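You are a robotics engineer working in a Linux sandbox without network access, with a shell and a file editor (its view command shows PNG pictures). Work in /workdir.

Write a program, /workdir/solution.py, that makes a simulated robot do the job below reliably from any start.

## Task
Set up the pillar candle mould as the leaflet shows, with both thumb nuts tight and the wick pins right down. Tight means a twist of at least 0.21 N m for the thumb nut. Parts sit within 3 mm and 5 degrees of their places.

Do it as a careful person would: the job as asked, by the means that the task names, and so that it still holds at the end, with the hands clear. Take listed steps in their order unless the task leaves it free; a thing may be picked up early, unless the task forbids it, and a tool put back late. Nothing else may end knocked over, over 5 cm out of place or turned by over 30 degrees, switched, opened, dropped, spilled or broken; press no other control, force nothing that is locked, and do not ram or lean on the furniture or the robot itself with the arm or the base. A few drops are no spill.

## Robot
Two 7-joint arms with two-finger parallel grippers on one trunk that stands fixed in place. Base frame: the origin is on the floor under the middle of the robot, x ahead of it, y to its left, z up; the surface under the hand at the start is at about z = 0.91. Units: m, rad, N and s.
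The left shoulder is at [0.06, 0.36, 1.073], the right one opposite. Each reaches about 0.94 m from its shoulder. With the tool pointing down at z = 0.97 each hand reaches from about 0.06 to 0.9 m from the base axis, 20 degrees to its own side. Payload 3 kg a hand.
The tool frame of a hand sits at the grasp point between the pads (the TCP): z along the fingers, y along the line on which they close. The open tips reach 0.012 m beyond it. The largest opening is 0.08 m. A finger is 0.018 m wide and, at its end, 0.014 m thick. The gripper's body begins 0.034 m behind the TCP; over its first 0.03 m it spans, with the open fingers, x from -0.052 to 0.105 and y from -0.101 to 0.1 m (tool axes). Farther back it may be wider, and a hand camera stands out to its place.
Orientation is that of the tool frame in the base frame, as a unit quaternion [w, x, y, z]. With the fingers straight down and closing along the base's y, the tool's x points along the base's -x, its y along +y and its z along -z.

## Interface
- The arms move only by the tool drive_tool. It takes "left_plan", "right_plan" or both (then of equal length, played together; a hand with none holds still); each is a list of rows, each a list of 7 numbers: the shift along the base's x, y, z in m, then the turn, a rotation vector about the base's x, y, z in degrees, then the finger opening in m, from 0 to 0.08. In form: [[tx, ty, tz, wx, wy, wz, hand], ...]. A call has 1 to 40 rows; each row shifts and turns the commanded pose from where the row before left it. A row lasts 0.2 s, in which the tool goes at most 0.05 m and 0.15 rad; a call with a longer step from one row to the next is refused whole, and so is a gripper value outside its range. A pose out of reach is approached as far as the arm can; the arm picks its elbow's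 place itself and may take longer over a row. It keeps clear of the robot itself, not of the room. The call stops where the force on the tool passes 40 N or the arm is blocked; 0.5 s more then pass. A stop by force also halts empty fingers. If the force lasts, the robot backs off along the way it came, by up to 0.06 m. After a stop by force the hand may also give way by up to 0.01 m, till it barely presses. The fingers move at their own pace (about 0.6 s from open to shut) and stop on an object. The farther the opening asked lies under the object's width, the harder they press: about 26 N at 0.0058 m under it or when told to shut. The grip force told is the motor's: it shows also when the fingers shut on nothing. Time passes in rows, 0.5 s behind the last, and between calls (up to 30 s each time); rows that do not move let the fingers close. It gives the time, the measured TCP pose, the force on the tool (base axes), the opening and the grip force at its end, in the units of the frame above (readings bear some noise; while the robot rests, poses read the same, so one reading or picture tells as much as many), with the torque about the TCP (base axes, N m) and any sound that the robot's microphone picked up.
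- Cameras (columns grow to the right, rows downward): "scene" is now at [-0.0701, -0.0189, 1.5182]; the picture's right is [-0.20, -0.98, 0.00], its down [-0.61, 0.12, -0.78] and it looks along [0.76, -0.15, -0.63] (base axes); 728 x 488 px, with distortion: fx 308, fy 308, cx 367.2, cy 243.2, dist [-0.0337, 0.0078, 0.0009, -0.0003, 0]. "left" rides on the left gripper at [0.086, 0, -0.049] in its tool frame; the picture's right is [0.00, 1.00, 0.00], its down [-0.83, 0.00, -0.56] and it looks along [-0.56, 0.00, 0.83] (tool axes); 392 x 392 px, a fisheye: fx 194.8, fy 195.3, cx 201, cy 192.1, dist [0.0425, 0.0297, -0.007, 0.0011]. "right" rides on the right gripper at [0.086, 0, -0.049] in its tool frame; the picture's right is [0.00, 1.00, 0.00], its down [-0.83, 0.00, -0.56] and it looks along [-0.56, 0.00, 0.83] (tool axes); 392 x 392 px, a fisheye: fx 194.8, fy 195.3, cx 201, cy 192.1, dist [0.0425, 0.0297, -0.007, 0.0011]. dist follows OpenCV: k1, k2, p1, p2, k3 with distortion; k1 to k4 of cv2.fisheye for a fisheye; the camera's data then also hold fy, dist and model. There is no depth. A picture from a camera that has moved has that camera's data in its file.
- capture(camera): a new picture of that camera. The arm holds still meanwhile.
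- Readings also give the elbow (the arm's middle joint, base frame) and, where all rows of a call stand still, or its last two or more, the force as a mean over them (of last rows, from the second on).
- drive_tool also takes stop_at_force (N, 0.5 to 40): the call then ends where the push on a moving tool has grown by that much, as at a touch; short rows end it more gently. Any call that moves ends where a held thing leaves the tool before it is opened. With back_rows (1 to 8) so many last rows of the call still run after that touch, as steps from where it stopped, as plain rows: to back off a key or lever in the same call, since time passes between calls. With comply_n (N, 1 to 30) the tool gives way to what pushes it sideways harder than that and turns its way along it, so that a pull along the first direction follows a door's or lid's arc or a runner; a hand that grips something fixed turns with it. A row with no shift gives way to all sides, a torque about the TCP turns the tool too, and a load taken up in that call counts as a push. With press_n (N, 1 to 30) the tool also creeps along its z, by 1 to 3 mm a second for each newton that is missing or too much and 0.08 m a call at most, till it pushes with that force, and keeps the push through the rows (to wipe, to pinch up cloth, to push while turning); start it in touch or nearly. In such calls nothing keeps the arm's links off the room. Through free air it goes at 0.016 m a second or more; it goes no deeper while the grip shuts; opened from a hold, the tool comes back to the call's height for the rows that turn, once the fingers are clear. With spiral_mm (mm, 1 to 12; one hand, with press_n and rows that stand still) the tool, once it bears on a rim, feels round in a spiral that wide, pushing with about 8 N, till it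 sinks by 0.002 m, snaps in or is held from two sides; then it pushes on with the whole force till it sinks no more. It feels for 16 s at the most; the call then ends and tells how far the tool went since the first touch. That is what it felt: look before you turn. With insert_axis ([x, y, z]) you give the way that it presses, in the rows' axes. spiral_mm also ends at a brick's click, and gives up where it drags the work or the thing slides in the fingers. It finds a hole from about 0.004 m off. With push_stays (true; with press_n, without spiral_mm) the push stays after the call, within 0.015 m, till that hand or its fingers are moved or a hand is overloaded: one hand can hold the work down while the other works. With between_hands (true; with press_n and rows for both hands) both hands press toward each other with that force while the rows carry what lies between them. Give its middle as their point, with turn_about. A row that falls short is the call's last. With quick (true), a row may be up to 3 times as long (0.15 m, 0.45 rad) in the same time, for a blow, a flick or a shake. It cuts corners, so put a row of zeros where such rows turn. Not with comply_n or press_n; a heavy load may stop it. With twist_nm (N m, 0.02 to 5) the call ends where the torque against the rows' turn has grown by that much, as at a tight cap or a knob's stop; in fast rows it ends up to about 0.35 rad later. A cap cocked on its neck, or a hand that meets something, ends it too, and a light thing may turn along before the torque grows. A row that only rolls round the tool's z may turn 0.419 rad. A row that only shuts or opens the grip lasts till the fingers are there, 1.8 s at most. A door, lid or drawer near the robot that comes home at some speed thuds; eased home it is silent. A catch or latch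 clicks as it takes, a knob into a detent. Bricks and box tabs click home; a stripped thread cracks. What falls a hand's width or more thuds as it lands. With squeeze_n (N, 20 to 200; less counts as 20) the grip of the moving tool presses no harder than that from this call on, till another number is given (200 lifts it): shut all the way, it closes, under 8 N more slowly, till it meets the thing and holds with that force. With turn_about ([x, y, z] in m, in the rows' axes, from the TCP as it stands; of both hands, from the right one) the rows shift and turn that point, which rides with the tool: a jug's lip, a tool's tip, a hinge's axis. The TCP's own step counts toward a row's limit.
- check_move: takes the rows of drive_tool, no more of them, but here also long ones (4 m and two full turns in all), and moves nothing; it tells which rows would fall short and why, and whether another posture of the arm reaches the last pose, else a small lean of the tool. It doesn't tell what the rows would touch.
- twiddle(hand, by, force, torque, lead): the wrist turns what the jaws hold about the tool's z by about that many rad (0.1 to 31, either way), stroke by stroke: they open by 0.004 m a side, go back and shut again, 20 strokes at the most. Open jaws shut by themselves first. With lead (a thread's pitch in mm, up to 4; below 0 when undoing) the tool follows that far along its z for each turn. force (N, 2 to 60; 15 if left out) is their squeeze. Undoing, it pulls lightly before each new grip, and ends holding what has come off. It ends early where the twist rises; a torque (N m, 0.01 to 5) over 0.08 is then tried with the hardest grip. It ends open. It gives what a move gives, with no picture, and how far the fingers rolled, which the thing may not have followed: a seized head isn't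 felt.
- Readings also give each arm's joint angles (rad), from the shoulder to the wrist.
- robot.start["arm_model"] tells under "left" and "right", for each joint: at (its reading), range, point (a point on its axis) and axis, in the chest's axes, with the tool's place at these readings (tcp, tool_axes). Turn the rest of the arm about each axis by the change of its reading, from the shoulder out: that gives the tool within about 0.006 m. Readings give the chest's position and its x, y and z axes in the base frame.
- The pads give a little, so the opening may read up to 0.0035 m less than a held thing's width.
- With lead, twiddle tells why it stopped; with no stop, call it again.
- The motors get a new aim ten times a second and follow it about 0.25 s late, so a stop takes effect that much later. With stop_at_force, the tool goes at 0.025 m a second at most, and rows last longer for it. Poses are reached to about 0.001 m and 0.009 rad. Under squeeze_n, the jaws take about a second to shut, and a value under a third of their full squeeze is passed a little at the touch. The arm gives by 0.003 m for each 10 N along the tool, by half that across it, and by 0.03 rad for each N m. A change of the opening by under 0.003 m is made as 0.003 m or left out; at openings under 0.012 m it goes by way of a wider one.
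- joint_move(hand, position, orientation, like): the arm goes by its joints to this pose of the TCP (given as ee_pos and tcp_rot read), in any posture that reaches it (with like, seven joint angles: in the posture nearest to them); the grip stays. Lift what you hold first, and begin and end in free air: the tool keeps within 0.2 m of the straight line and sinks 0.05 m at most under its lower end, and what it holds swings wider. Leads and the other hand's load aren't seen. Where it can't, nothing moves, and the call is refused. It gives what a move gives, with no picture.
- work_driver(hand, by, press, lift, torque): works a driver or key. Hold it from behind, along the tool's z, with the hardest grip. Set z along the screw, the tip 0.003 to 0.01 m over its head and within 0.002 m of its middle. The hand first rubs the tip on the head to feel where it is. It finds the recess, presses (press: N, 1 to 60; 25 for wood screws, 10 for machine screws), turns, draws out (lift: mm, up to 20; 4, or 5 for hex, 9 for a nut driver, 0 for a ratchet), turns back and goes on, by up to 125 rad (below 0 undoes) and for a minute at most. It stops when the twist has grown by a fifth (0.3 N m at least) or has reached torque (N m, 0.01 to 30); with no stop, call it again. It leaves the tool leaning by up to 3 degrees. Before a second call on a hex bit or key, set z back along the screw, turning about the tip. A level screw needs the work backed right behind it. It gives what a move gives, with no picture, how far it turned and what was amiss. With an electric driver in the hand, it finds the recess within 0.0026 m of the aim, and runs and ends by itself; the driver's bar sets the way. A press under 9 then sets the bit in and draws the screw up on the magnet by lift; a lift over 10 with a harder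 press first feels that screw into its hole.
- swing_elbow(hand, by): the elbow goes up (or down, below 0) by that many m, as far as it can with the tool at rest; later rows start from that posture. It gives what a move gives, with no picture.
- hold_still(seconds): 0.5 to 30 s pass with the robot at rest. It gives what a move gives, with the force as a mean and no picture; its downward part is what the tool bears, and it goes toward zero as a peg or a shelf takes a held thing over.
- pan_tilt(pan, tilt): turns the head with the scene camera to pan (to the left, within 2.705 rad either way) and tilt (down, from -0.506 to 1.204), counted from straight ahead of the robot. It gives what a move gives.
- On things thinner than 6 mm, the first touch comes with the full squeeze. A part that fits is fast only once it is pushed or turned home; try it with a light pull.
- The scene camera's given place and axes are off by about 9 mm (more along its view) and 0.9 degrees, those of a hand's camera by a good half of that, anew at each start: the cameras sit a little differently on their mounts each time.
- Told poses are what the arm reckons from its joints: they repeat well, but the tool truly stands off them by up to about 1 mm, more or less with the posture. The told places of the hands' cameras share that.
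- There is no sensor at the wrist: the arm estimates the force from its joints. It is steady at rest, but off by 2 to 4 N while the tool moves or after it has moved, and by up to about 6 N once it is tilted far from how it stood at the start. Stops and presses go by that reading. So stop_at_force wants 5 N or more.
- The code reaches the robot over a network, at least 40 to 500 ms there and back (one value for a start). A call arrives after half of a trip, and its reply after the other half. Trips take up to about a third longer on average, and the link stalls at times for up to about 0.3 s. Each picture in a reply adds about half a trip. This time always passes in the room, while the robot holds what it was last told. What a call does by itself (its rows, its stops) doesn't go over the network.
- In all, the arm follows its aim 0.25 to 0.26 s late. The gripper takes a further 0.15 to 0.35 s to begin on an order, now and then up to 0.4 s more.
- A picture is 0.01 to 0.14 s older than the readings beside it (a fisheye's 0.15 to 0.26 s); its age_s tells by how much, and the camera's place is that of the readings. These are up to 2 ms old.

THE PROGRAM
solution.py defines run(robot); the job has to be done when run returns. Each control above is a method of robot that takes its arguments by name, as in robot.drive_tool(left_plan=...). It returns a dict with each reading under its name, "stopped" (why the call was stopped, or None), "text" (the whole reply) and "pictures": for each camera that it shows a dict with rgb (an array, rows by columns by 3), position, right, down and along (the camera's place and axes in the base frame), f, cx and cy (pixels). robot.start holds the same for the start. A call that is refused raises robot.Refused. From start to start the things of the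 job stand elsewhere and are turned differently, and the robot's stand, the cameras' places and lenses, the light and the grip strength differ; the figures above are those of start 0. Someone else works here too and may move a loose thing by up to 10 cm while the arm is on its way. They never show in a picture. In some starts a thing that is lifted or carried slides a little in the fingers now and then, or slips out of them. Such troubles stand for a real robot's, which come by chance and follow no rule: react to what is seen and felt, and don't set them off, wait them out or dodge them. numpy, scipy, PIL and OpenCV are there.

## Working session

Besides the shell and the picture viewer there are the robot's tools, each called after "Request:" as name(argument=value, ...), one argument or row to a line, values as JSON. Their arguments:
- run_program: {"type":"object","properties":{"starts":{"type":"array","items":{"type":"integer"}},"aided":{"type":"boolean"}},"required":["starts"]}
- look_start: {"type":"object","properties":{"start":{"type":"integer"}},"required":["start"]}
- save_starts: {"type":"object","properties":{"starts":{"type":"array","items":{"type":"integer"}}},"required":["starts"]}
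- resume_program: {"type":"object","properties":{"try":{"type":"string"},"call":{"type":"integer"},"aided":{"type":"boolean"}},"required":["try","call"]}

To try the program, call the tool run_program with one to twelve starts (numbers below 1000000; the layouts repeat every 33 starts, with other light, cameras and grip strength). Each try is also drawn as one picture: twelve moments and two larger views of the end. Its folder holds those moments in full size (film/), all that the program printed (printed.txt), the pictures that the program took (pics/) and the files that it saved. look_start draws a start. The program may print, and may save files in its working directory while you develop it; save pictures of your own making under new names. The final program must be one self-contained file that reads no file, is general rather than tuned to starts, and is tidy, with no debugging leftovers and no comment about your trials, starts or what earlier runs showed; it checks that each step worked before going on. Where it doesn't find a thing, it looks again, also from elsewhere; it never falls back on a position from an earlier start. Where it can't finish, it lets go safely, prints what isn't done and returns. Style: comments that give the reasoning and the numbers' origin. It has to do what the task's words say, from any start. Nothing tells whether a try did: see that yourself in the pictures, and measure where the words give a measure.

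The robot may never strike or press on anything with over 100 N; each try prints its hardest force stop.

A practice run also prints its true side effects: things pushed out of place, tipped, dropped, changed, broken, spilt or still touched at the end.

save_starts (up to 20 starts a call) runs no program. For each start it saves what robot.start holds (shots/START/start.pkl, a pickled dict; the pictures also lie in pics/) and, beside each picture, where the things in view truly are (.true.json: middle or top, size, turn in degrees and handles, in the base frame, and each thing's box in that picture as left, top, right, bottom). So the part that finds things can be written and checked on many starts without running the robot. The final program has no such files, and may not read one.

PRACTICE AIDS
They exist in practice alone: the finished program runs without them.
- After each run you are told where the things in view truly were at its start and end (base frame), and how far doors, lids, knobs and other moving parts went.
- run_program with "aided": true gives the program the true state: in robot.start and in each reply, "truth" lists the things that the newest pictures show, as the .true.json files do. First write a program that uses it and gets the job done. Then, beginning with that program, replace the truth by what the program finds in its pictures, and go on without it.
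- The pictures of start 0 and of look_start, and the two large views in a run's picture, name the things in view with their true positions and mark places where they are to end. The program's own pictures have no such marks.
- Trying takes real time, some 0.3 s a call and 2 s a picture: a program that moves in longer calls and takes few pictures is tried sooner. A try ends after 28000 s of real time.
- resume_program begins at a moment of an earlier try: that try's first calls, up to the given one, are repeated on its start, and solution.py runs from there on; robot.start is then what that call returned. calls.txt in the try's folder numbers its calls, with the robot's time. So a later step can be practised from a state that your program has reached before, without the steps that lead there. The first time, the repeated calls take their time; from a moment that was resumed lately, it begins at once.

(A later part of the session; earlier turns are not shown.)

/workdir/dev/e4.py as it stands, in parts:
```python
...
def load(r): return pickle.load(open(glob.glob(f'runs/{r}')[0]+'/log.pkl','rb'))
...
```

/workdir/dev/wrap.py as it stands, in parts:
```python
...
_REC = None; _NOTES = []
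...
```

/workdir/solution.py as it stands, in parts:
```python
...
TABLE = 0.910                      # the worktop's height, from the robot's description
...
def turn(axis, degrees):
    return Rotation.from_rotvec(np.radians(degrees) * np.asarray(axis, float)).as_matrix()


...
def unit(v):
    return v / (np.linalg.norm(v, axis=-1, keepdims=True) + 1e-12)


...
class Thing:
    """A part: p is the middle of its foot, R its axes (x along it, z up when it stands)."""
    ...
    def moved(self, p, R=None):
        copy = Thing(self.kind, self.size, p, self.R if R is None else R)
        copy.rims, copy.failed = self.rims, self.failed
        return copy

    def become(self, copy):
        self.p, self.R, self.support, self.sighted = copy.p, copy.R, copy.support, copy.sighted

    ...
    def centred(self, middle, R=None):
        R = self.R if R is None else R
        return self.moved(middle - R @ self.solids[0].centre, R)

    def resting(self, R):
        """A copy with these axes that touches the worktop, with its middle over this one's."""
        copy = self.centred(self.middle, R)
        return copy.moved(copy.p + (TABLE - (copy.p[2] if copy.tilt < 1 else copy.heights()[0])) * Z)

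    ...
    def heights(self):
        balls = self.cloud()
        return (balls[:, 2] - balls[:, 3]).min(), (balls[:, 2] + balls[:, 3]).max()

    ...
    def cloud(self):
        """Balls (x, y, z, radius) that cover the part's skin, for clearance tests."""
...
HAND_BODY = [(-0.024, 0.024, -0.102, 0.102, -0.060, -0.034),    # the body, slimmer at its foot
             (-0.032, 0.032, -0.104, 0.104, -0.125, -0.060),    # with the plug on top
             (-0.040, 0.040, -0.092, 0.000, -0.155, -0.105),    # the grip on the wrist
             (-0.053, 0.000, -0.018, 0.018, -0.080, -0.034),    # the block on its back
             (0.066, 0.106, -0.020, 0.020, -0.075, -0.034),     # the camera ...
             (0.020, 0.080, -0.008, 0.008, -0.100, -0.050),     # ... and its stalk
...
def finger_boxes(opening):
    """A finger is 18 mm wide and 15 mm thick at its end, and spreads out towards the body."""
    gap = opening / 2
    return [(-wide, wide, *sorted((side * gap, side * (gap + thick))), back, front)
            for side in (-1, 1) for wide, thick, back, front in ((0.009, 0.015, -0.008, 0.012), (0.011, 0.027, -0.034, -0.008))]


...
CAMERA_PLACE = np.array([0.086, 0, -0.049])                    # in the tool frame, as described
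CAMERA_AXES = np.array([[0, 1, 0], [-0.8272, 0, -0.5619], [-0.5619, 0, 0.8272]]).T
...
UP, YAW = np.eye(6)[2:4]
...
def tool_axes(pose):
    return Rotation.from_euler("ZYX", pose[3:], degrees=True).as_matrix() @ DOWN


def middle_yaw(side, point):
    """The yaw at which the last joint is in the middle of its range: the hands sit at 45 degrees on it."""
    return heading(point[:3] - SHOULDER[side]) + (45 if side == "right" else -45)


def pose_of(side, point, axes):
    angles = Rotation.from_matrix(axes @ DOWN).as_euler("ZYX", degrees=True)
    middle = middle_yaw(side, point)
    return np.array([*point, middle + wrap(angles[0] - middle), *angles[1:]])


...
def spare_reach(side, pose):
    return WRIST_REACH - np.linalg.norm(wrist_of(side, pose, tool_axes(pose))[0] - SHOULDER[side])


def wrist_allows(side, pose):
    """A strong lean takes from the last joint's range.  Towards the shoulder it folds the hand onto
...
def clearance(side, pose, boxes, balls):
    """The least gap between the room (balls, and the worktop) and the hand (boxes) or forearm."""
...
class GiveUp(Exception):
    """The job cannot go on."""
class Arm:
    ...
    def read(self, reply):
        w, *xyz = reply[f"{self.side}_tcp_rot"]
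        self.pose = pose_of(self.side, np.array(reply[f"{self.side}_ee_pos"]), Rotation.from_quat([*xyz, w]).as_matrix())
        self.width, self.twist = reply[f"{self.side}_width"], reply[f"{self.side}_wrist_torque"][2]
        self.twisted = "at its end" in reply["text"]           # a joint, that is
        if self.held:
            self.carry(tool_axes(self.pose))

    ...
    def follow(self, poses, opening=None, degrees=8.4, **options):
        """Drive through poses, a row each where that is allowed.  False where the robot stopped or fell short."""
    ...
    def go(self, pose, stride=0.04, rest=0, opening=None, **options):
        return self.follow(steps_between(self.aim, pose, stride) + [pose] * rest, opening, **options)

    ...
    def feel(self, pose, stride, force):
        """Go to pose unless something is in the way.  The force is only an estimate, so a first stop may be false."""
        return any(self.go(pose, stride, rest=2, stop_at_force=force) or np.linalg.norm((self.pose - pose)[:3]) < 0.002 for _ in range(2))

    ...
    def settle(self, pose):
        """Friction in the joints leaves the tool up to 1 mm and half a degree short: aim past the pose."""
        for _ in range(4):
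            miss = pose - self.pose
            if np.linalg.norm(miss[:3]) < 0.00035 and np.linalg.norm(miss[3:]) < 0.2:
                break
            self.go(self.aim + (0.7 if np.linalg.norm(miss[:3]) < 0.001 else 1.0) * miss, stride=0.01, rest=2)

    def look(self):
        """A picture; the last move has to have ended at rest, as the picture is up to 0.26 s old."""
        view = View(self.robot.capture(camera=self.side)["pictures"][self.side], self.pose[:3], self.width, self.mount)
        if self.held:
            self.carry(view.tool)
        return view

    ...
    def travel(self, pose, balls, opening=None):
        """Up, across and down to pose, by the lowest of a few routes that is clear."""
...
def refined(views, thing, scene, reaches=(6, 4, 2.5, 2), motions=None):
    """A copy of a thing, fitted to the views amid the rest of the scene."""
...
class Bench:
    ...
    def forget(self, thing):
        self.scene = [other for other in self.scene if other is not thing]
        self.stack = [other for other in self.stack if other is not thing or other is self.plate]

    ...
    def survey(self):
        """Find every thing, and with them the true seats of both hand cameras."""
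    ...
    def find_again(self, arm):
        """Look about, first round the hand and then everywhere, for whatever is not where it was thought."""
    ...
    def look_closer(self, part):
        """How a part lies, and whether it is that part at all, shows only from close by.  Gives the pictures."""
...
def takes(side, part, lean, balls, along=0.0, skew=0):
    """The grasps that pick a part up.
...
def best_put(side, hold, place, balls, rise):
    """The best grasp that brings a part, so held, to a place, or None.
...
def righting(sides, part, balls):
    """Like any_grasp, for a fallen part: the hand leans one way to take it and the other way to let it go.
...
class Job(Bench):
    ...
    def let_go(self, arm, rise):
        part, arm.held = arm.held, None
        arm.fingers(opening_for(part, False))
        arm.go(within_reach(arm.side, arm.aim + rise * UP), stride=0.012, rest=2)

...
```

View /workdir/view/m.png

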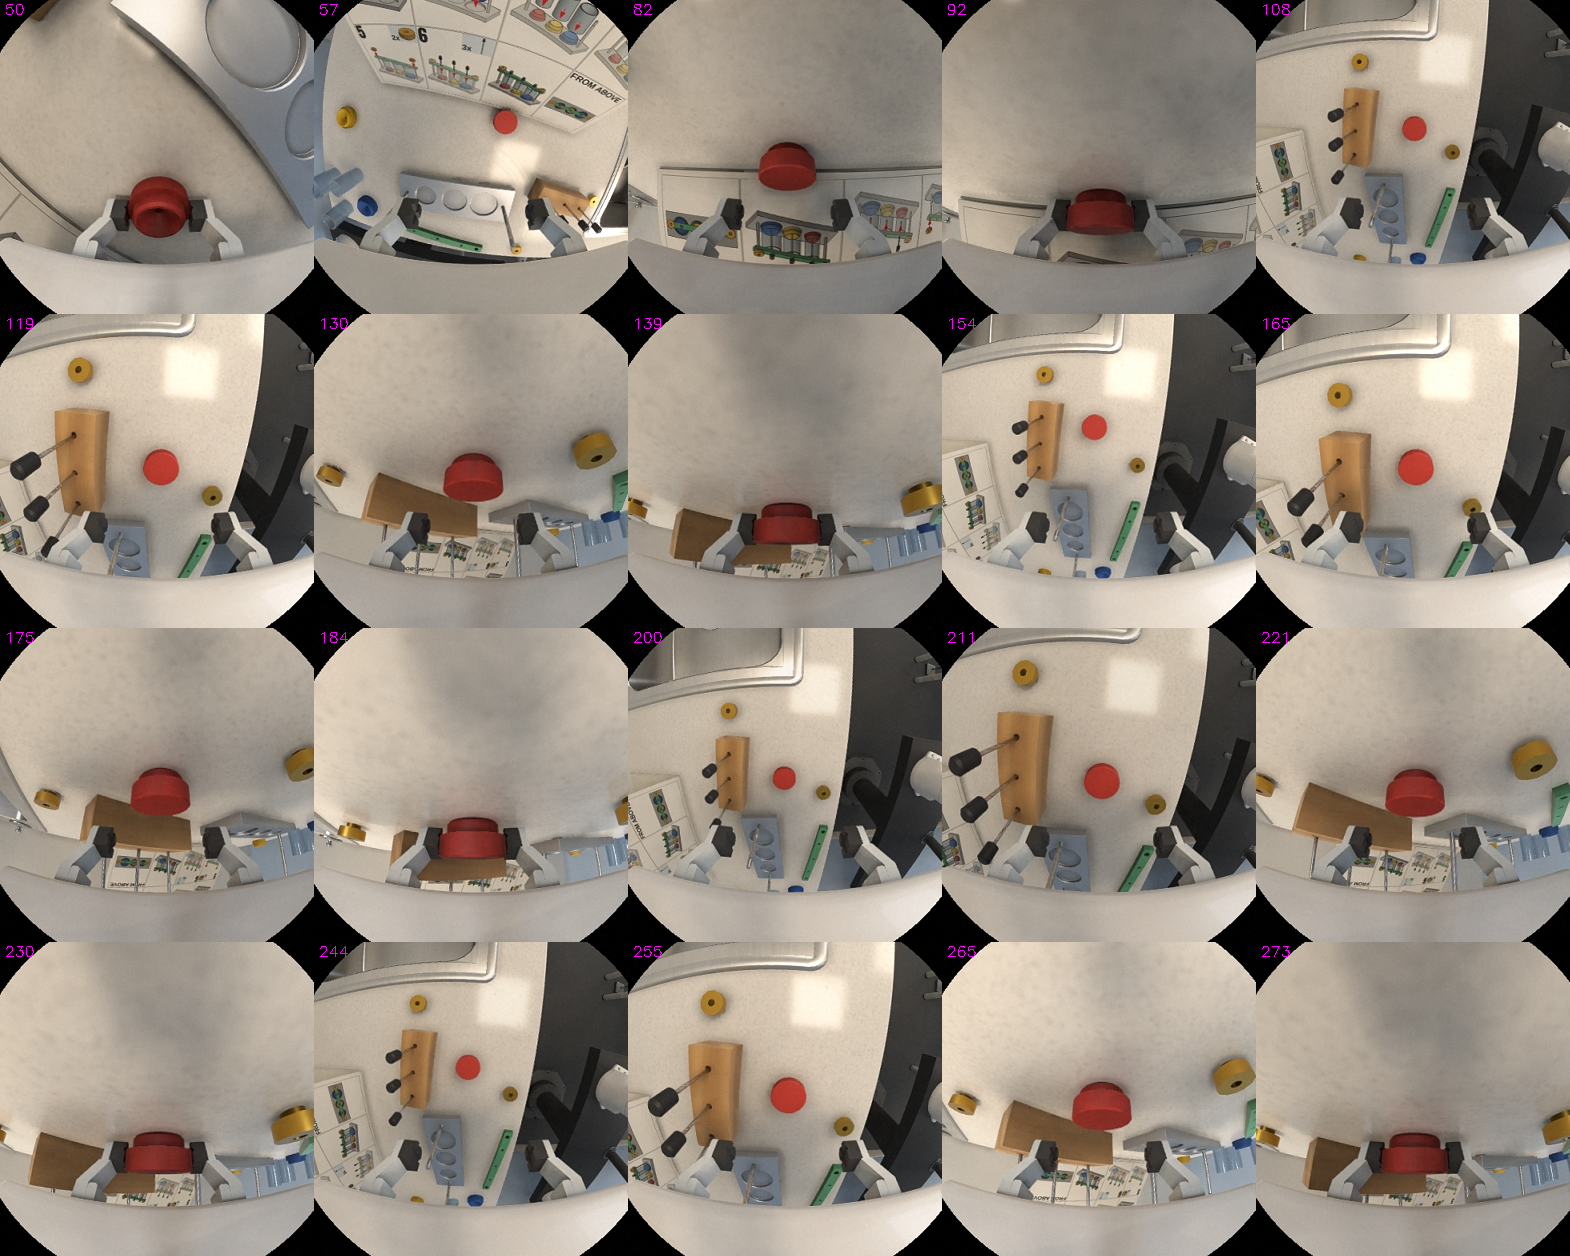

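```bash
cd /workdir && export OMP_NUM_THREADS=1 && cat dev/fault.py && python3 - <<'EOF'
import numpy as np, json
import solution as S
from solution import *
for i in [82,92,130,139,175,184,221,230,265,273]:
    d=json.load(open(f'runs/037_start270/pics/{i:03d}_right.json'))
    ax=np.array([d['right'],d['down'],d['along']]).T@CAMERA_AXES.T
    tcp=np.array(d['position'])-ax@CAMERA_PLACE
    print(i,np.round(pose_of('right',tcp,ax),4))
far=np.array([[2,2,0.95,0.001]])
for kind,size in [('cone','narrow'),('cone','medium'),('cone','wide'),('nut',None)]:
  for tilt in (180,90):
    part=Thing(kind,size,(0.60,-0.40,TABLE)).resting(turn(X,tilt))
    r=righting(['right'],part,far)
    room,take,place=r
    put=best_put('right',take.hold,place,far,0.02)
    print(part.name,tilt,'take',np.round(take.pose,3),round(room,4),'tilt',round(place.tilt,1),'drop',round((place.heights()[0]-TABLE)*1000,1),'put',put and np.round(put.pose,3))
EOF
```

```text
# ---- practice only: let go of parts in mid-carry, to exercise the recovery ----
_JOB = []
_init = Job.__init__
def _job_init(s, robot):
    _init(s, robot); _JOB.append(s)
    s.rng = np.random.default_rng(int(robot.start['pictures']['left']['rgb'].sum()))
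    pool = [p for p in s.order if p.kind in KINDS]
    s.to_drop = [pool[k] for k in s.rng.choice(len(pool), min(DROPS, len(pool)), replace=False)]
    if LAST: s.order_end = LAST
Job.__init__ = _job_init
if SKIP_CLAMP:
    def _clamp(s): s.twists = [1, 1]
    Job.clamp = _clamp
_fit_part = Job.fit_part
def _fp(s, part):
    if s.order.index(part) > max(s.order.index(p) for p in s.dropped + s.to_drop): raise GiveUp('practice over')
    _fit_part(s, part)
Job.dropped = []
Job.fit_part = _fp
_getattr = _Rec.__getattr__
def _faulty(s, name):
    call = _getattr(s, name)
    def drive(**kw):
        job = _JOB[0]; arm = job.busy; key = arm.side + '_plan'; rows = kw.get(key, [])
        if arm.held in job.to_drop and len(rows) > 4 and len(kw) == 1 and (job.rng.random() < 0.4 or abs(np.sum(rows, 0)[:2]).max() > 0.03):
            part = arm.held; job.to_drop.remove(part); job.dropped = job.dropped + [part]
            k = int(job.rng.integers(1, max(len(rows) - 4, 2)))
            call(**{key: rows[:k] + [r[:6] + [min(part.width + 0.012, 0.08)] for r in rows[k:k + 4]]})
            reply = dict(call(**{key: [[0] * 7] * 2}))
            reply['stopped'] = 'the held thing left the tool'; reply['text'] += reply['stopped']
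            note('DROP', part.name, k, len(rows), np.array(reply[arm.side + '_ee_pos']))
            return reply
        return call(**kw)
    return drive if name == 'drive_tool' else call
_Rec.__getattr__ = _faulty
82 [  0.8345  -0.2508   0.9624  -3.1253 -20.1017  -0.1003]
92 [  0.8358  -0.2511   0.9245  -3.2329 -19.8365   0.3082]
130 [  0.5999  -0.4194   0.9613  38.3359 -25.0786  -0.2348]
139 [  0.599   -0.4202   0.9257  38.3125 -25.3471   0.2433]
175 [  0.6095  -0.4468   0.9616  32.2318 -25.1539  -0.1632]
184 [  0.6092  -0.4462   0.9251  31.7872 -25.1197   0.4314]
221 [  0.6009  -0.4092   0.9606  39.6772 -24.9384  -0.0778]
230 [  0.6013  -0.4084   0.9245  39.6599 -24.9269  -0.0459]
265 [  0.6078  -0.4257   0.9614  37.9193 -24.9656   0.1029]
273 [  0.6065  -0.4255   0.9244  38.0709 -25.2631  -0.2911]
narrow cone 180 take [  0.6    -0.4     0.927  40.764 -25.      0.   ] 0.0026 tilt 105.0 drop 1.0 put None
narrow cone 90 take [  0.6    -0.4     0.932 -90.     45.      0.   ] 0.0084 tilt 22.5 drop 2.1 put [  0.6    -0.4     0.927   0.    -22.5     0.   ]
medium cone 180 take [  0.6    -0.4     0.927  40.764 -25.      0.   ] 0.0026 tilt 102.5 drop 0.0 put None
medium cone 90 take [  0.6    -0.4     0.935 -90.     45.      0.   ] 0.01 tilt 22.5 drop 0.7 put [  0.6    -0.4     0.927   0.    -22.5     0.   ]
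wide cone 180 take [  0.6    -0.4     0.927  36.764 -25.      0.   ] 0.0026 tilt 97.5 drop 1.8 put None
wide cone 90 take [  0.6    -0.4     0.939  90.    -30.      0.   ] 0.0054 tilt 17.5 drop 1.9 put None
nut 180 take [ 0.6   -0.4    0.926 36.764 45.     0.   ] 0.0029 tilt 110.0 drop 0.0 put [  0.61   -0.4     0.929 180.    -25.      0.   ]
nut 90 take [  0.6    -0.4     0.926 -90.     45.      0.   ] 0.0029 tilt 22.5 drop 4.1 put [  0.598  -0.4     0.927   0.    -22.5     0.   ]
```

```bash
cd /workdir && cp solution.py bak/final_037.py && cat > dev/x1.py <<'EOF'

# ---- experiment: pivot an upside-down part between the pads ----
def _work(s):
    s.survey()
    part = s.cones[0]
    s.look_closer(part)
    print('cone', part.middle, part.tilt)
    for press, lean_put in ((0.002, 45), (0.004, 45)):
        if part.tilt < 170: break
        take = next(takes('right', part, -25, s.balls([part])))
        s.take(part, take)
        arm = s.hand
        pose = arm.aim.copy(); pose[4] = lean_put; pose[2] += 0.01
        arm.go(pose, rest=2)
        place = part.resting(part.R)
        pose = arm.aim + (place.p[2] - part.p[2]) * UP
        arm.feel(pose + 0.001 * UP, 0.0015, 5)
        arm.go(pose - 0.006 * UP, stride=0.0015, stop_at_force=5)
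        def report(tag):
            view = arm.look()
            mo = np.array([[0, 0, 0, *view.tool[:, 1]], [*view.tool[:, 0], 0, 0, 0], [*view.tool[:, 2], 0, 0, 0]])
            best = min((refined([view], part.centred(part.middle, turn(view.tool[:, 1], d) @ part.R), s.scene, (9, 6, 4, 2), mo) for d in range(-60, 61, 15)), key=doubt)
            o = _REC.log[-2][2]
            print(tag, 'tilt %.1f sup %.2f' % (best.tilt, best.support), 'off', np.round((best.middle - view.tcp) @ view.tool * 1000, 1), 'z %.1f' % ((arm.pose[2] - TABLE) * 1000), 'F', o['right_force'], 'w', arm.width)
        report('down')
        model, base, aim0 = part.moved(part.p), part.middle, arm.aim
        axis = unit(np.cross(model.R[:, 2], Z))
        for k in range(6):
            poses = []
            for _ in range(4):
                balls = model.cloud(); low = balls[balls[:, 2].argmin(), :3]
                R = turn(axis, 3)
                model = model.moved(low + R @ (model.p - low), R @ model.R); model = model.resting(model.R)
                d = model.middle - base; d -= axis * (d @ axis)
                poses.append(aim0 + np.append(d, [0, 0, 0]) - press * UP)
            arm.follow(poses + poses[-1:], stop_at_force=25)
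            report('model %.0f' % model.tilt)
        s.let_go(arm, 0.05)
        s.forget(part); s.find_again(arm)
        print('cone', part.middle, part.tilt)
    raise GiveUp('practice over')
Job.work = _work
EOF
cat src/*.py dev/wrap.py dev/x1.py > solution.py && python3 -c "import solution" && sed -n 88,101p runs/037_start270/calls.txt
```

```text
88 215.4 s capture
89 225.5 s drive_tool
90 226.8 s drive_tool
91 227.5 s capture
92 229.7 s drive_tool
93 234.3 s drive_tool
94 234.7 s capture
95 236.6 s drive_tool
96 241.8 s drive_tool
97 242.2 s capture
98 244.5 s drive_tool
99 249.4 s drive_tool
100 249.9 s capture
101 254.9 s drive_tool
```

Request:
resume_program(
  try="037_start270",
  call=88,
)

```text
start 270: the program ran to its end; ended at 216 s after 0 calls; force stops 0; side effects: none; picture: runs/038_start270/film.png
truly, at the start (base frame, m): mould plate middle [0.653, -0.189, 0.978], turned -87.0 degrees; red silicone cone middle [0.772, -0.209, 0.922], turned 86.0 degrees; narrow mould tube middle [0.642, 0.07, 0.95], turned 154.0 degrees; yellow silicone cone middle [0.784, 0.097, 0.922], turned 133.0 degrees; medium mould tube middle [0.523, 0.125, 0.95], turned 148.0 degrees; blue silicone cone middle [0.561, 0.039, 0.922], turned -87.0 degrees; wide mould tube middle [0.613, 0.154, 0.95], turned -130.0 degrees; clamp bar middle [0.52, -0.163, 0.916], turned -97.0 degrees; wick pin middle [0.706, -0.374, 0.977], turned -7.0 degrees; wick pin middle [0.7, -0.423, 0.977], turned -7.0 degrees; wick pin middle [0.694, -0.465, 0.977], turned -7.0 degrees; thumb nut middle [0.519, -0.377, 0.917], turned -11.0 degrees; thumb nut middle [0.701, -0.54, 0.917], turned -42.0 degrees; pin holder middle [0.7, -0.421, 0.932], turned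 -97.0 degrees
truly, at the end (base frame, m): mould plate middle [0.653, -0.189, 0.978], turned -87.0 degrees; red silicone cone middle [0.598, -0.422, 0.922], turned 164.0 degrees; narrow mould tube middle [0.642, 0.07, 0.95], turned 154.0 degrees; yellow silicone cone middle [0.784, 0.097, 0.922], turned 133.0 degrees; medium mould tube middle [0.523, 0.125, 0.95], turned 148.0 degrees; blue silicone cone middle [0.561, 0.039, 0.922], turned -87.0 degrees; wide mould tube middle [0.613, 0.154, 0.95], turned -130.0 degrees; clamp bar middle [0.52, -0.163, 0.916], turned -97.0 degrees; wick pin middle [0.706, -0.374, 0.977], turned -7.0 degrees; wick pin middle [0.7, -0.423, 0.977], turned -7.0 degrees; wick pin middle [0.694, -0.465, 0.977], turned -7.0 degrees; thumb nut middle [0.519, -0.377, 0.917], turned -11.0 degrees; thumb nut middle [0.701, -0.54, 0.917], turned -42.0 degrees; pin holder middle [0.7, -0.421, 0.932], turned -97.0 degrees; leaflet middle [0.955, -0.204, 1.043], turned -93.0 degrees
Stopping: 'left'.
Not done: narrow cone, medium cone, wide cone, narrow tube, medium tube, wide tube, bar, nut, nut, pin, pin, pin, tightening the nuts
```

```bash
cd /workdir && python3 - <<'EOF'
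s=open('dev/x1.py').read()
s=s.replace("    s.survey()\n","""    for side in ('left', 'right'): _REC.start['pictures'][side] = _REC.capture(camera=side)['pictures'][side]
    s.hand.go(s.hand.aim + 0.06 * UP)
    _REC.start['pictures']['right'] = (s.hand.go(s.hand.aim, rest=2), _REC.capture(camera='right'))[1]['pictures']['right']
    s.survey()
""",1)
open('dev/x1.py','w').write(s)
EOF
cat src/*.py dev/wrap.py dev/x1.py > solution.py && python3 -c "import solution"
```

```text
(no output)
```

Request:
resume_program(
  try="037_start270",
  call=88,
)

```text
start 270: the program ran to its end; ended at 299 s after 37 calls; force stops 0; side effects: none; picture: runs/039_start270/film.png
truly, at the start (base frame, m): mould plate middle [0.653, -0.189, 0.978], turned -87.0 degrees; red silicone cone middle [0.772, -0.209, 0.922], turned 86.0 degrees; narrow mould tube middle [0.642, 0.07, 0.95], turned 154.0 degrees; yellow silicone cone middle [0.784, 0.097, 0.922], turned 133.0 degrees; medium mould tube middle [0.523, 0.125, 0.95], turned 148.0 degrees; blue silicone cone middle [0.561, 0.039, 0.922], turned -87.0 degrees; wide mould tube middle [0.613, 0.154, 0.95], turned -130.0 degrees; clamp bar middle [0.52, -0.163, 0.916], turned -97.0 degrees; wick pin middle [0.706, -0.374, 0.977], turned -7.0 degrees; wick pin middle [0.7, -0.423, 0.977], turned -7.0 degrees; wick pin middle [0.694, -0.465, 0.977], turned -7.0 degrees; thumb nut middle [0.519, -0.377, 0.917], turned -11.0 degrees; thumb nut middle [0.701, -0.54, 0.917], turned -42.0 degrees; pin holder middle [0.7, -0.421, 0.932], turned -97.0 degrees
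truly, at the end (base frame, m): mould plate middle [0.653, -0.189, 0.978], turned -87.0 degrees; red silicone cone middle [0.598, -0.422, 0.922], turned 164.0 degrees; narrow mould tube middle [0.642, 0.07, 0.95], turned 154.0 degrees; yellow silicone cone middle [0.784, 0.097, 0.922], turned 133.0 degrees; medium mould tube middle [0.523, 0.125, 0.95], turned 148.0 degrees; blue silicone cone middle [0.561, 0.039, 0.922], turned -87.0 degrees; wide mould tube middle [0.613, 0.154, 0.95], turned -130.0 degrees; clamp bar middle [0.52, -0.163, 0.916], turned -97.0 degrees; wick pin middle [0.706, -0.374, 0.977], turned -7.0 degrees; wick pin middle [0.7, -0.423, 0.977], turned -7.0 degrees; wick pin middle [0.694, -0.465, 0.977], turned -7.0 degrees; thumb nut middle [0.519, -0.377, 0.917], turned -11.0 degrees; thumb nut middle [0.701, -0.54, 0.917], turned -42.0 degrees
Stopping: I cannot find the narrow cone.
Not done: narrow cone, medium cone, wide cone, narrow tube, medium tube, wide tube, bar, nut, nut, pin, pin, pin, tightening the nuts
```

```bash
cd /workdir && python3 - <<'EOF'
s=open('dev/x1.py').read()
s=s.replace("    s.survey()\n","""    s.cones[0].become(s.cones[0].moved((0.598, -0.422, TABLE)).resting(turn(X, 180))); s.scene.append(s.cones[0])
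    s.survey()
""",1).replace("    s.look_closer(part)\n","")
open('dev/x1.py','w').write(s)
EOF
cat src/*.py dev/wrap.py dev/x1.py > solution.py && python3 -c "import solution"
```

```text
(no output)
```

Request:
resume_program(
  try="037_start270",
  call=88,
)

```text
start 270: the program ran to its end; ended at 614 s after 172 calls; force stops 0; side effects: none; picture: runs/040_start270/film.png
truly, at the start (base frame, m): mould plate middle [0.653, -0.189, 0.978], turned -87.0 degrees; red silicone cone middle [0.772, -0.209, 0.922], turned 86.0 degrees; narrow mould tube middle [0.642, 0.07, 0.95], turned 154.0 degrees; yellow silicone cone middle [0.784, 0.097, 0.922], turned 133.0 degrees; medium mould tube middle [0.523, 0.125, 0.95], turned 148.0 degrees; blue silicone cone middle [0.561, 0.039, 0.922], turned -87.0 degrees; wide mould tube middle [0.613, 0.154, 0.95], turned -130.0 degrees; clamp bar middle [0.52, -0.163, 0.916], turned -97.0 degrees; wick pin middle [0.706, -0.374, 0.977], turned -7.0 degrees; wick pin middle [0.7, -0.423, 0.977], turned -7.0 degrees; wick pin middle [0.694, -0.465, 0.977], turned -7.0 degrees; thumb nut middle [0.519, -0.377, 0.917], turned -11.0 degrees; thumb nut middle [0.701, -0.54, 0.917], turned -42.0 degrees; pin holder middle [0.7, -0.421, 0.932], turned -97.0 degrees
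truly, at the end (base frame, m): mould plate middle [0.653, -0.189, 0.978], turned -87.0 degrees; red silicone cone middle [0.597, -0.424, 0.922], turned 167.0 degrees; narrow mould tube middle [0.642, 0.07, 0.95], turned 154.0 degrees; yellow silicone cone middle [0.784, 0.097, 0.922], turned 133.0 degrees; medium mould tube middle [0.523, 0.125, 0.95], turned 148.0 degrees; blue silicone cone middle [0.561, 0.039, 0.922], turned -87.0 degrees; wide mould tube middle [0.613, 0.154, 0.95], turned -130.0 degrees; clamp bar middle [0.52, -0.163, 0.916], turned -97.0 degrees; wick pin middle [0.759, -0.379, 0.977], turned -18.0 degrees; wick pin middle [0.75, -0.424, 0.977], turned -24.0 degrees; wick pin middle [0.74, -0.469, 0.977], turned -34.0 degrees; thumb nut middle [0.519, -0.377, 0.917], turned -11.0 degrees; thumb nut middle [0.701, -0.54, 0.917], turned -42.0 degrees
cone [ 0.59783229 -0.42187514  0.9266    ] 180.0
down tilt 110.8 sup 1.00 off [ 1.4 -0.  -2.5] z 36.2 F [-4.2, -0.4, 2.8] w 0.0433
model 98 tilt 111.2 sup 0.97 off [ 1.3  0.  -2.3] z 23.3 F [-6.8, -1.8, 5.8] w 0.0433
model 86 tilt 108.8 sup 0.96 off [ 4.4 -0.  -4.8] z 22.9 F [-8.0, -3.1, 6.7] w 0.0433
model 74 tilt 111.2 sup 0.98 off [ 1.4 -0.  -2.4] z 23.3 F [-6.0, -2.0, 6.8] w 0.0433
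model 62 tilt 111.5 sup 0.97 off [ 1.2 -0.  -2.2] z 23.2 F [-7.6, -3.4, 8.0] w 0.0433
model 50 tilt 111.5 sup 0.98 off [ 1.3 -0.  -2.4] z 22.6 F [-7.7, -4.4, 8.3] w 0.0433
model 38 tilt 111.8 sup 0.95 off [ 1.3 -0.  -2.3] z 21.6 F [-9.4, -4.1, 12.6] w 0.0433
cone [ 0.59384584 -0.4218975   0.9266    ] 180.0
down tilt 110.6 sup 0.97 off [ 0.3  0.  -1.3] z 22.0 F [-2.4, -1.5, 0.8] w 0.0433
model 98 tilt 110.6 sup 0.97 off [ 0.3  0.  -1.3] z 22.1 F [-2.5, -1.9, 2.9] w 0.0433
model 86 tilt 107.9 sup 0.95 off [ 3.4 -0.  -4. ] z 22.2 F [-3.0, -2.1, 6.5] w 0.0433
model 74 tilt 110.4 sup 0.97 off [ 0.4  0.  -1.5] z 22.1 F [-2.8, -2.5, 4.6] w 0.0433
model 62 tilt 110.4 sup 0.97 off [ 0.5  0.  -1.6] z 21.9 F [-3.2, -2.3, 4.0] w 0.0433
model 50 tilt 109.9 sup 0.98 off [ 1.1  0.  -2.1] z 22.1 F [-3.2, -2.2, 8.8] w 0.0433
model 38 tilt 109.6 sup 0.97 off [ 0.8  0.  -1.9] z 21.7 F [-6.9, -2.6, 13.6] w 0.0433
cone [ 0.59682731 -0.4230614   0.9266    ] 180.0
Stopping: practice over.
Not done: narrow cone, medium cone, wide cone, narrow tube, medium tube, wide tube, bar, nut, nut, pin, pin, pin, tightening the nuts
```

```bash
cd /workdir && cat > dev/x0.py <<'EOF'

# ---- experiments: survey from a resumed moment with the red cone upside down ----
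def _resurvey(s):
    s.hand.go(s.hand.aim + 0.06 * UP, rest=2)
    for side in ('left', 'right'): _REC.start['pictures'][side] = _REC.capture(camera=side)['pictures'][side]
    s.cones[0].become(s.cones[0].moved((0.598, -0.422, TABLE)).resting(turn(X, 180))); s.scene.append(s.cones[0])
    s.survey()
EOF
cat > dev/x2.py <<'EOF'
def _work(s):
    _resurvey(s)
    arm, balls = s.hand, s.balls()
    boxes = HAND_BODY + finger_boxes(0.045)
    for lean in (52, 60, 68, -28, -34, -40):
        l = np.radians(abs(lean)); reach = 0.053 if lean > 0 else 0.106
        low = reach * np.sin(l) - 0.034 * np.cos(l)
        best = None
        for x in np.arange(0.52, 0.87, 0.03):
            for y in np.arange(-0.5, 0.1, 0.03):
                for yaw in middle_yaw('right', np.array([x, y, 0.9])) + np.arange(-150, 151, 15):
                    pose = np.array([x, y, TABLE + low + 0.012, yaw, lean, 0])
                    corner = pose[:3] + tool_axes(pose) @ [-0.053 if lean > 0 else 0.106, 0, -0.06]
                    if corner[0] < 0.51 or corner[1] < -0.53 or spare_reach('right', pose + 0.03 * UP) < 0.01 or not wrist_allows('right', pose): continue
                    c = clearance('right', pose, boxes, balls + [0, 0, 0.012, 0.005])
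                    if best is None or c > best[0]: best = c, pose
                    if best[0] > 0.0115: break
                if best and best[0] > 0.0115: break
            if best and best[0] > 0.0115: break
        c, pose = best
        if c < 0.003: print(lean, 'no room', c); continue
        arm.travel(pose + 0.02 * UP, balls, 0.045)
        arm.go(pose, rest=2); arm.settle(pose)
        out = []
        for k in range(3):
            if arm.go(pose - 0.035 * UP, stride=0.001, stop_at_force=7): break
            o = _REC.log[-1][2]; out.append((round((arm.pose[2] - TABLE) * 1000, 1), round(arm.pose[4], 1), o['right_force'][2], o['right_wrist_torque']))
        print(lean, np.round(pose, 3), 'room %.1f' % (c * 1000), 'model low %.1f' % (low * 1000), 'tips %.1f' % (12 * np.cos(l) + 9 * np.sin(l)), out)
        arm.go(arm.aim + 0.04 * UP)
    raise GiveUp('practice over')
Job.work = _work
EOF
cat src/*.py dev/wrap.py dev/x0.py dev/x2.py > solution.py && python3 -c "import solution"
```

```text
(no output)
```

Request:
resume_program(
  try="037_start270",
  call=88,
)

```text
start 270: the program ran to its end; ended at 455 s after 99 calls; force stops 0; side effects: none; picture: runs/041_start270/film.png
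truly, at the start (base frame, m): mould plate middle [0.653, -0.189, 0.978], turned -87.0 degrees; red silicone cone middle [0.772, -0.209, 0.922], turned 86.0 degrees; narrow mould tube middle [0.642, 0.07, 0.95], turned 154.0 degrees; yellow silicone cone middle [0.784, 0.097, 0.922], turned 133.0 degrees; medium mould tube middle [0.523, 0.125, 0.95], turned 148.0 degrees; blue silicone cone middle [0.561, 0.039, 0.922], turned -87.0 degrees; wide mould tube middle [0.613, 0.154, 0.95], turned -130.0 degrees; clamp bar middle [0.52, -0.163, 0.916], turned -97.0 degrees; wick pin middle [0.706, -0.374, 0.977], turned -7.0 degrees; wick pin middle [0.7, -0.423, 0.977], turned -7.0 degrees; wick pin middle [0.694, -0.465, 0.977], turned -7.0 degrees; thumb nut middle [0.519, -0.377, 0.917], turned -11.0 degrees; thumb nut middle [0.701, -0.54, 0.917], turned -42.0 degrees; pin holder middle [0.7, -0.421, 0.932], turned -97.0 degrees
truly, at the end (base frame, m): mould plate middle [0.653, -0.189, 0.978], turned -87.0 degrees; red silicone cone middle [0.598, -0.422, 0.922], turned 164.0 degrees; narrow mould tube middle [0.642, 0.07, 0.95], turned 154.0 degrees; yellow silicone cone middle [0.784, 0.097, 0.922], turned 133.0 degrees; medium mould tube middle [0.523, 0.125, 0.95], turned 148.0 degrees; blue silicone cone middle [0.561, 0.039, 0.922], turned -87.0 degrees; wide mould tube middle [0.613, 0.154, 0.95], turned -130.0 degrees; clamp bar middle [0.52, -0.163, 0.916], turned -97.0 degrees; wick pin middle [0.706, -0.374, 0.977], turned -7.0 degrees; wick pin middle [0.7, -0.423, 0.977], turned -7.0 degrees; wick pin middle [0.694, -0.465, 0.977], turned -7.0 degrees; thumb nut middle [0.519, -0.377, 0.917], turned -11.0 degrees; thumb nut middle [0.701,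 -0.54, 0.917], turned -42.0 degrees
52 [  0.52   -0.44    0.943 -84.866  52.      0.   ] room 7.4 model low 20.8 tips 14.5 [(np.float64(14.8), np.float64(51.8), -0.6, [0.29, 0.5, 0.13]), (np.float64(14.8), np.float64(51.8), -0.8, [0.28, 0.51, 0.14]), (np.float64(14.8), np.float64(51.8), -1.1, [0.28, 0.49, 0.15])]
60 [  0.52   -0.44    0.951 -84.866  60.      0.   ] room 10.1 model low 28.9 tips 13.8 [(np.float64(22.2), np.float64(59.5), -1.8, [0.4, 0.33, 0.06]), (np.float64(22.6), np.float64(59.8), -1.6, [0.19, 0.28, -0.2]), (np.float64(22.2), np.float64(59.6), -0.2, [0.2, 0.29, -0.13])]
68 [  0.52   -0.44    0.958 -84.866  68.      0.   ] room 11.7 model low 36.4 tips 12.8 [(np.float64(31.3), np.float64(67.6), -0.8, [0.24, 0.45, -0.09]), (np.float64(31.3), np.float64(67.6), -1.5, [0.32, 0.53, -0.13]), (np.float64(31.4), np.float64(67.5), -2.0, [0.27, 0.39, -0.15])]
-28 [  0.52   -0.5     0.942 178.072 -28.      0.   ] room 11.8 model low 19.7 tips 14.8 [(np.float64(15.2), np.float64(-28.0), 1.2, [-0.05, 0.3, -0.1]), (np.float64(15.2), np.float64(-28.0), 0.5, [-0.02, 0.32, -0.1]), (np.float64(15.2), np.float64(-28.0), 0.3, [-0.04, 0.32, -0.09])]
-34 [  0.52   -0.47    0.953 151.551 -34.      0.   ] room 12.0 model low 31.1 tips 15.0 [(np.float64(15.5), np.float64(-34.0), 0.1, [-0.03, 0.37, 0.05]), (np.float64(15.5), np.float64(-34.0), 0.1, [0.1, 0.31, -0.06]), (np.float64(15.5), np.float64(-33.9), -0.3, [0.16, 0.28, -0.08])]
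-40 [  0.52   -0.47    0.964 151.551 -40.      0.   ] room 11.7 model low 42.1 tips 15.0 [(np.float64(23.6), np.float64(-39.6), -0.7, [0.13, 0.32, -0.05]), (np.float64(23.3), np.float64(-39.5), -2.1, [0.11, 0.5, -0.15]), (np.float64(24.1), np.float64(-39.9), 1.7, [0.18, 0.13, -0.36])]
Stopping: practice over.
Not done: narrow cone, medium cone, wide cone, narrow tube, medium tube, wide tube, bar, nut, nut, pin, pin, pin, tightening the nuts
```

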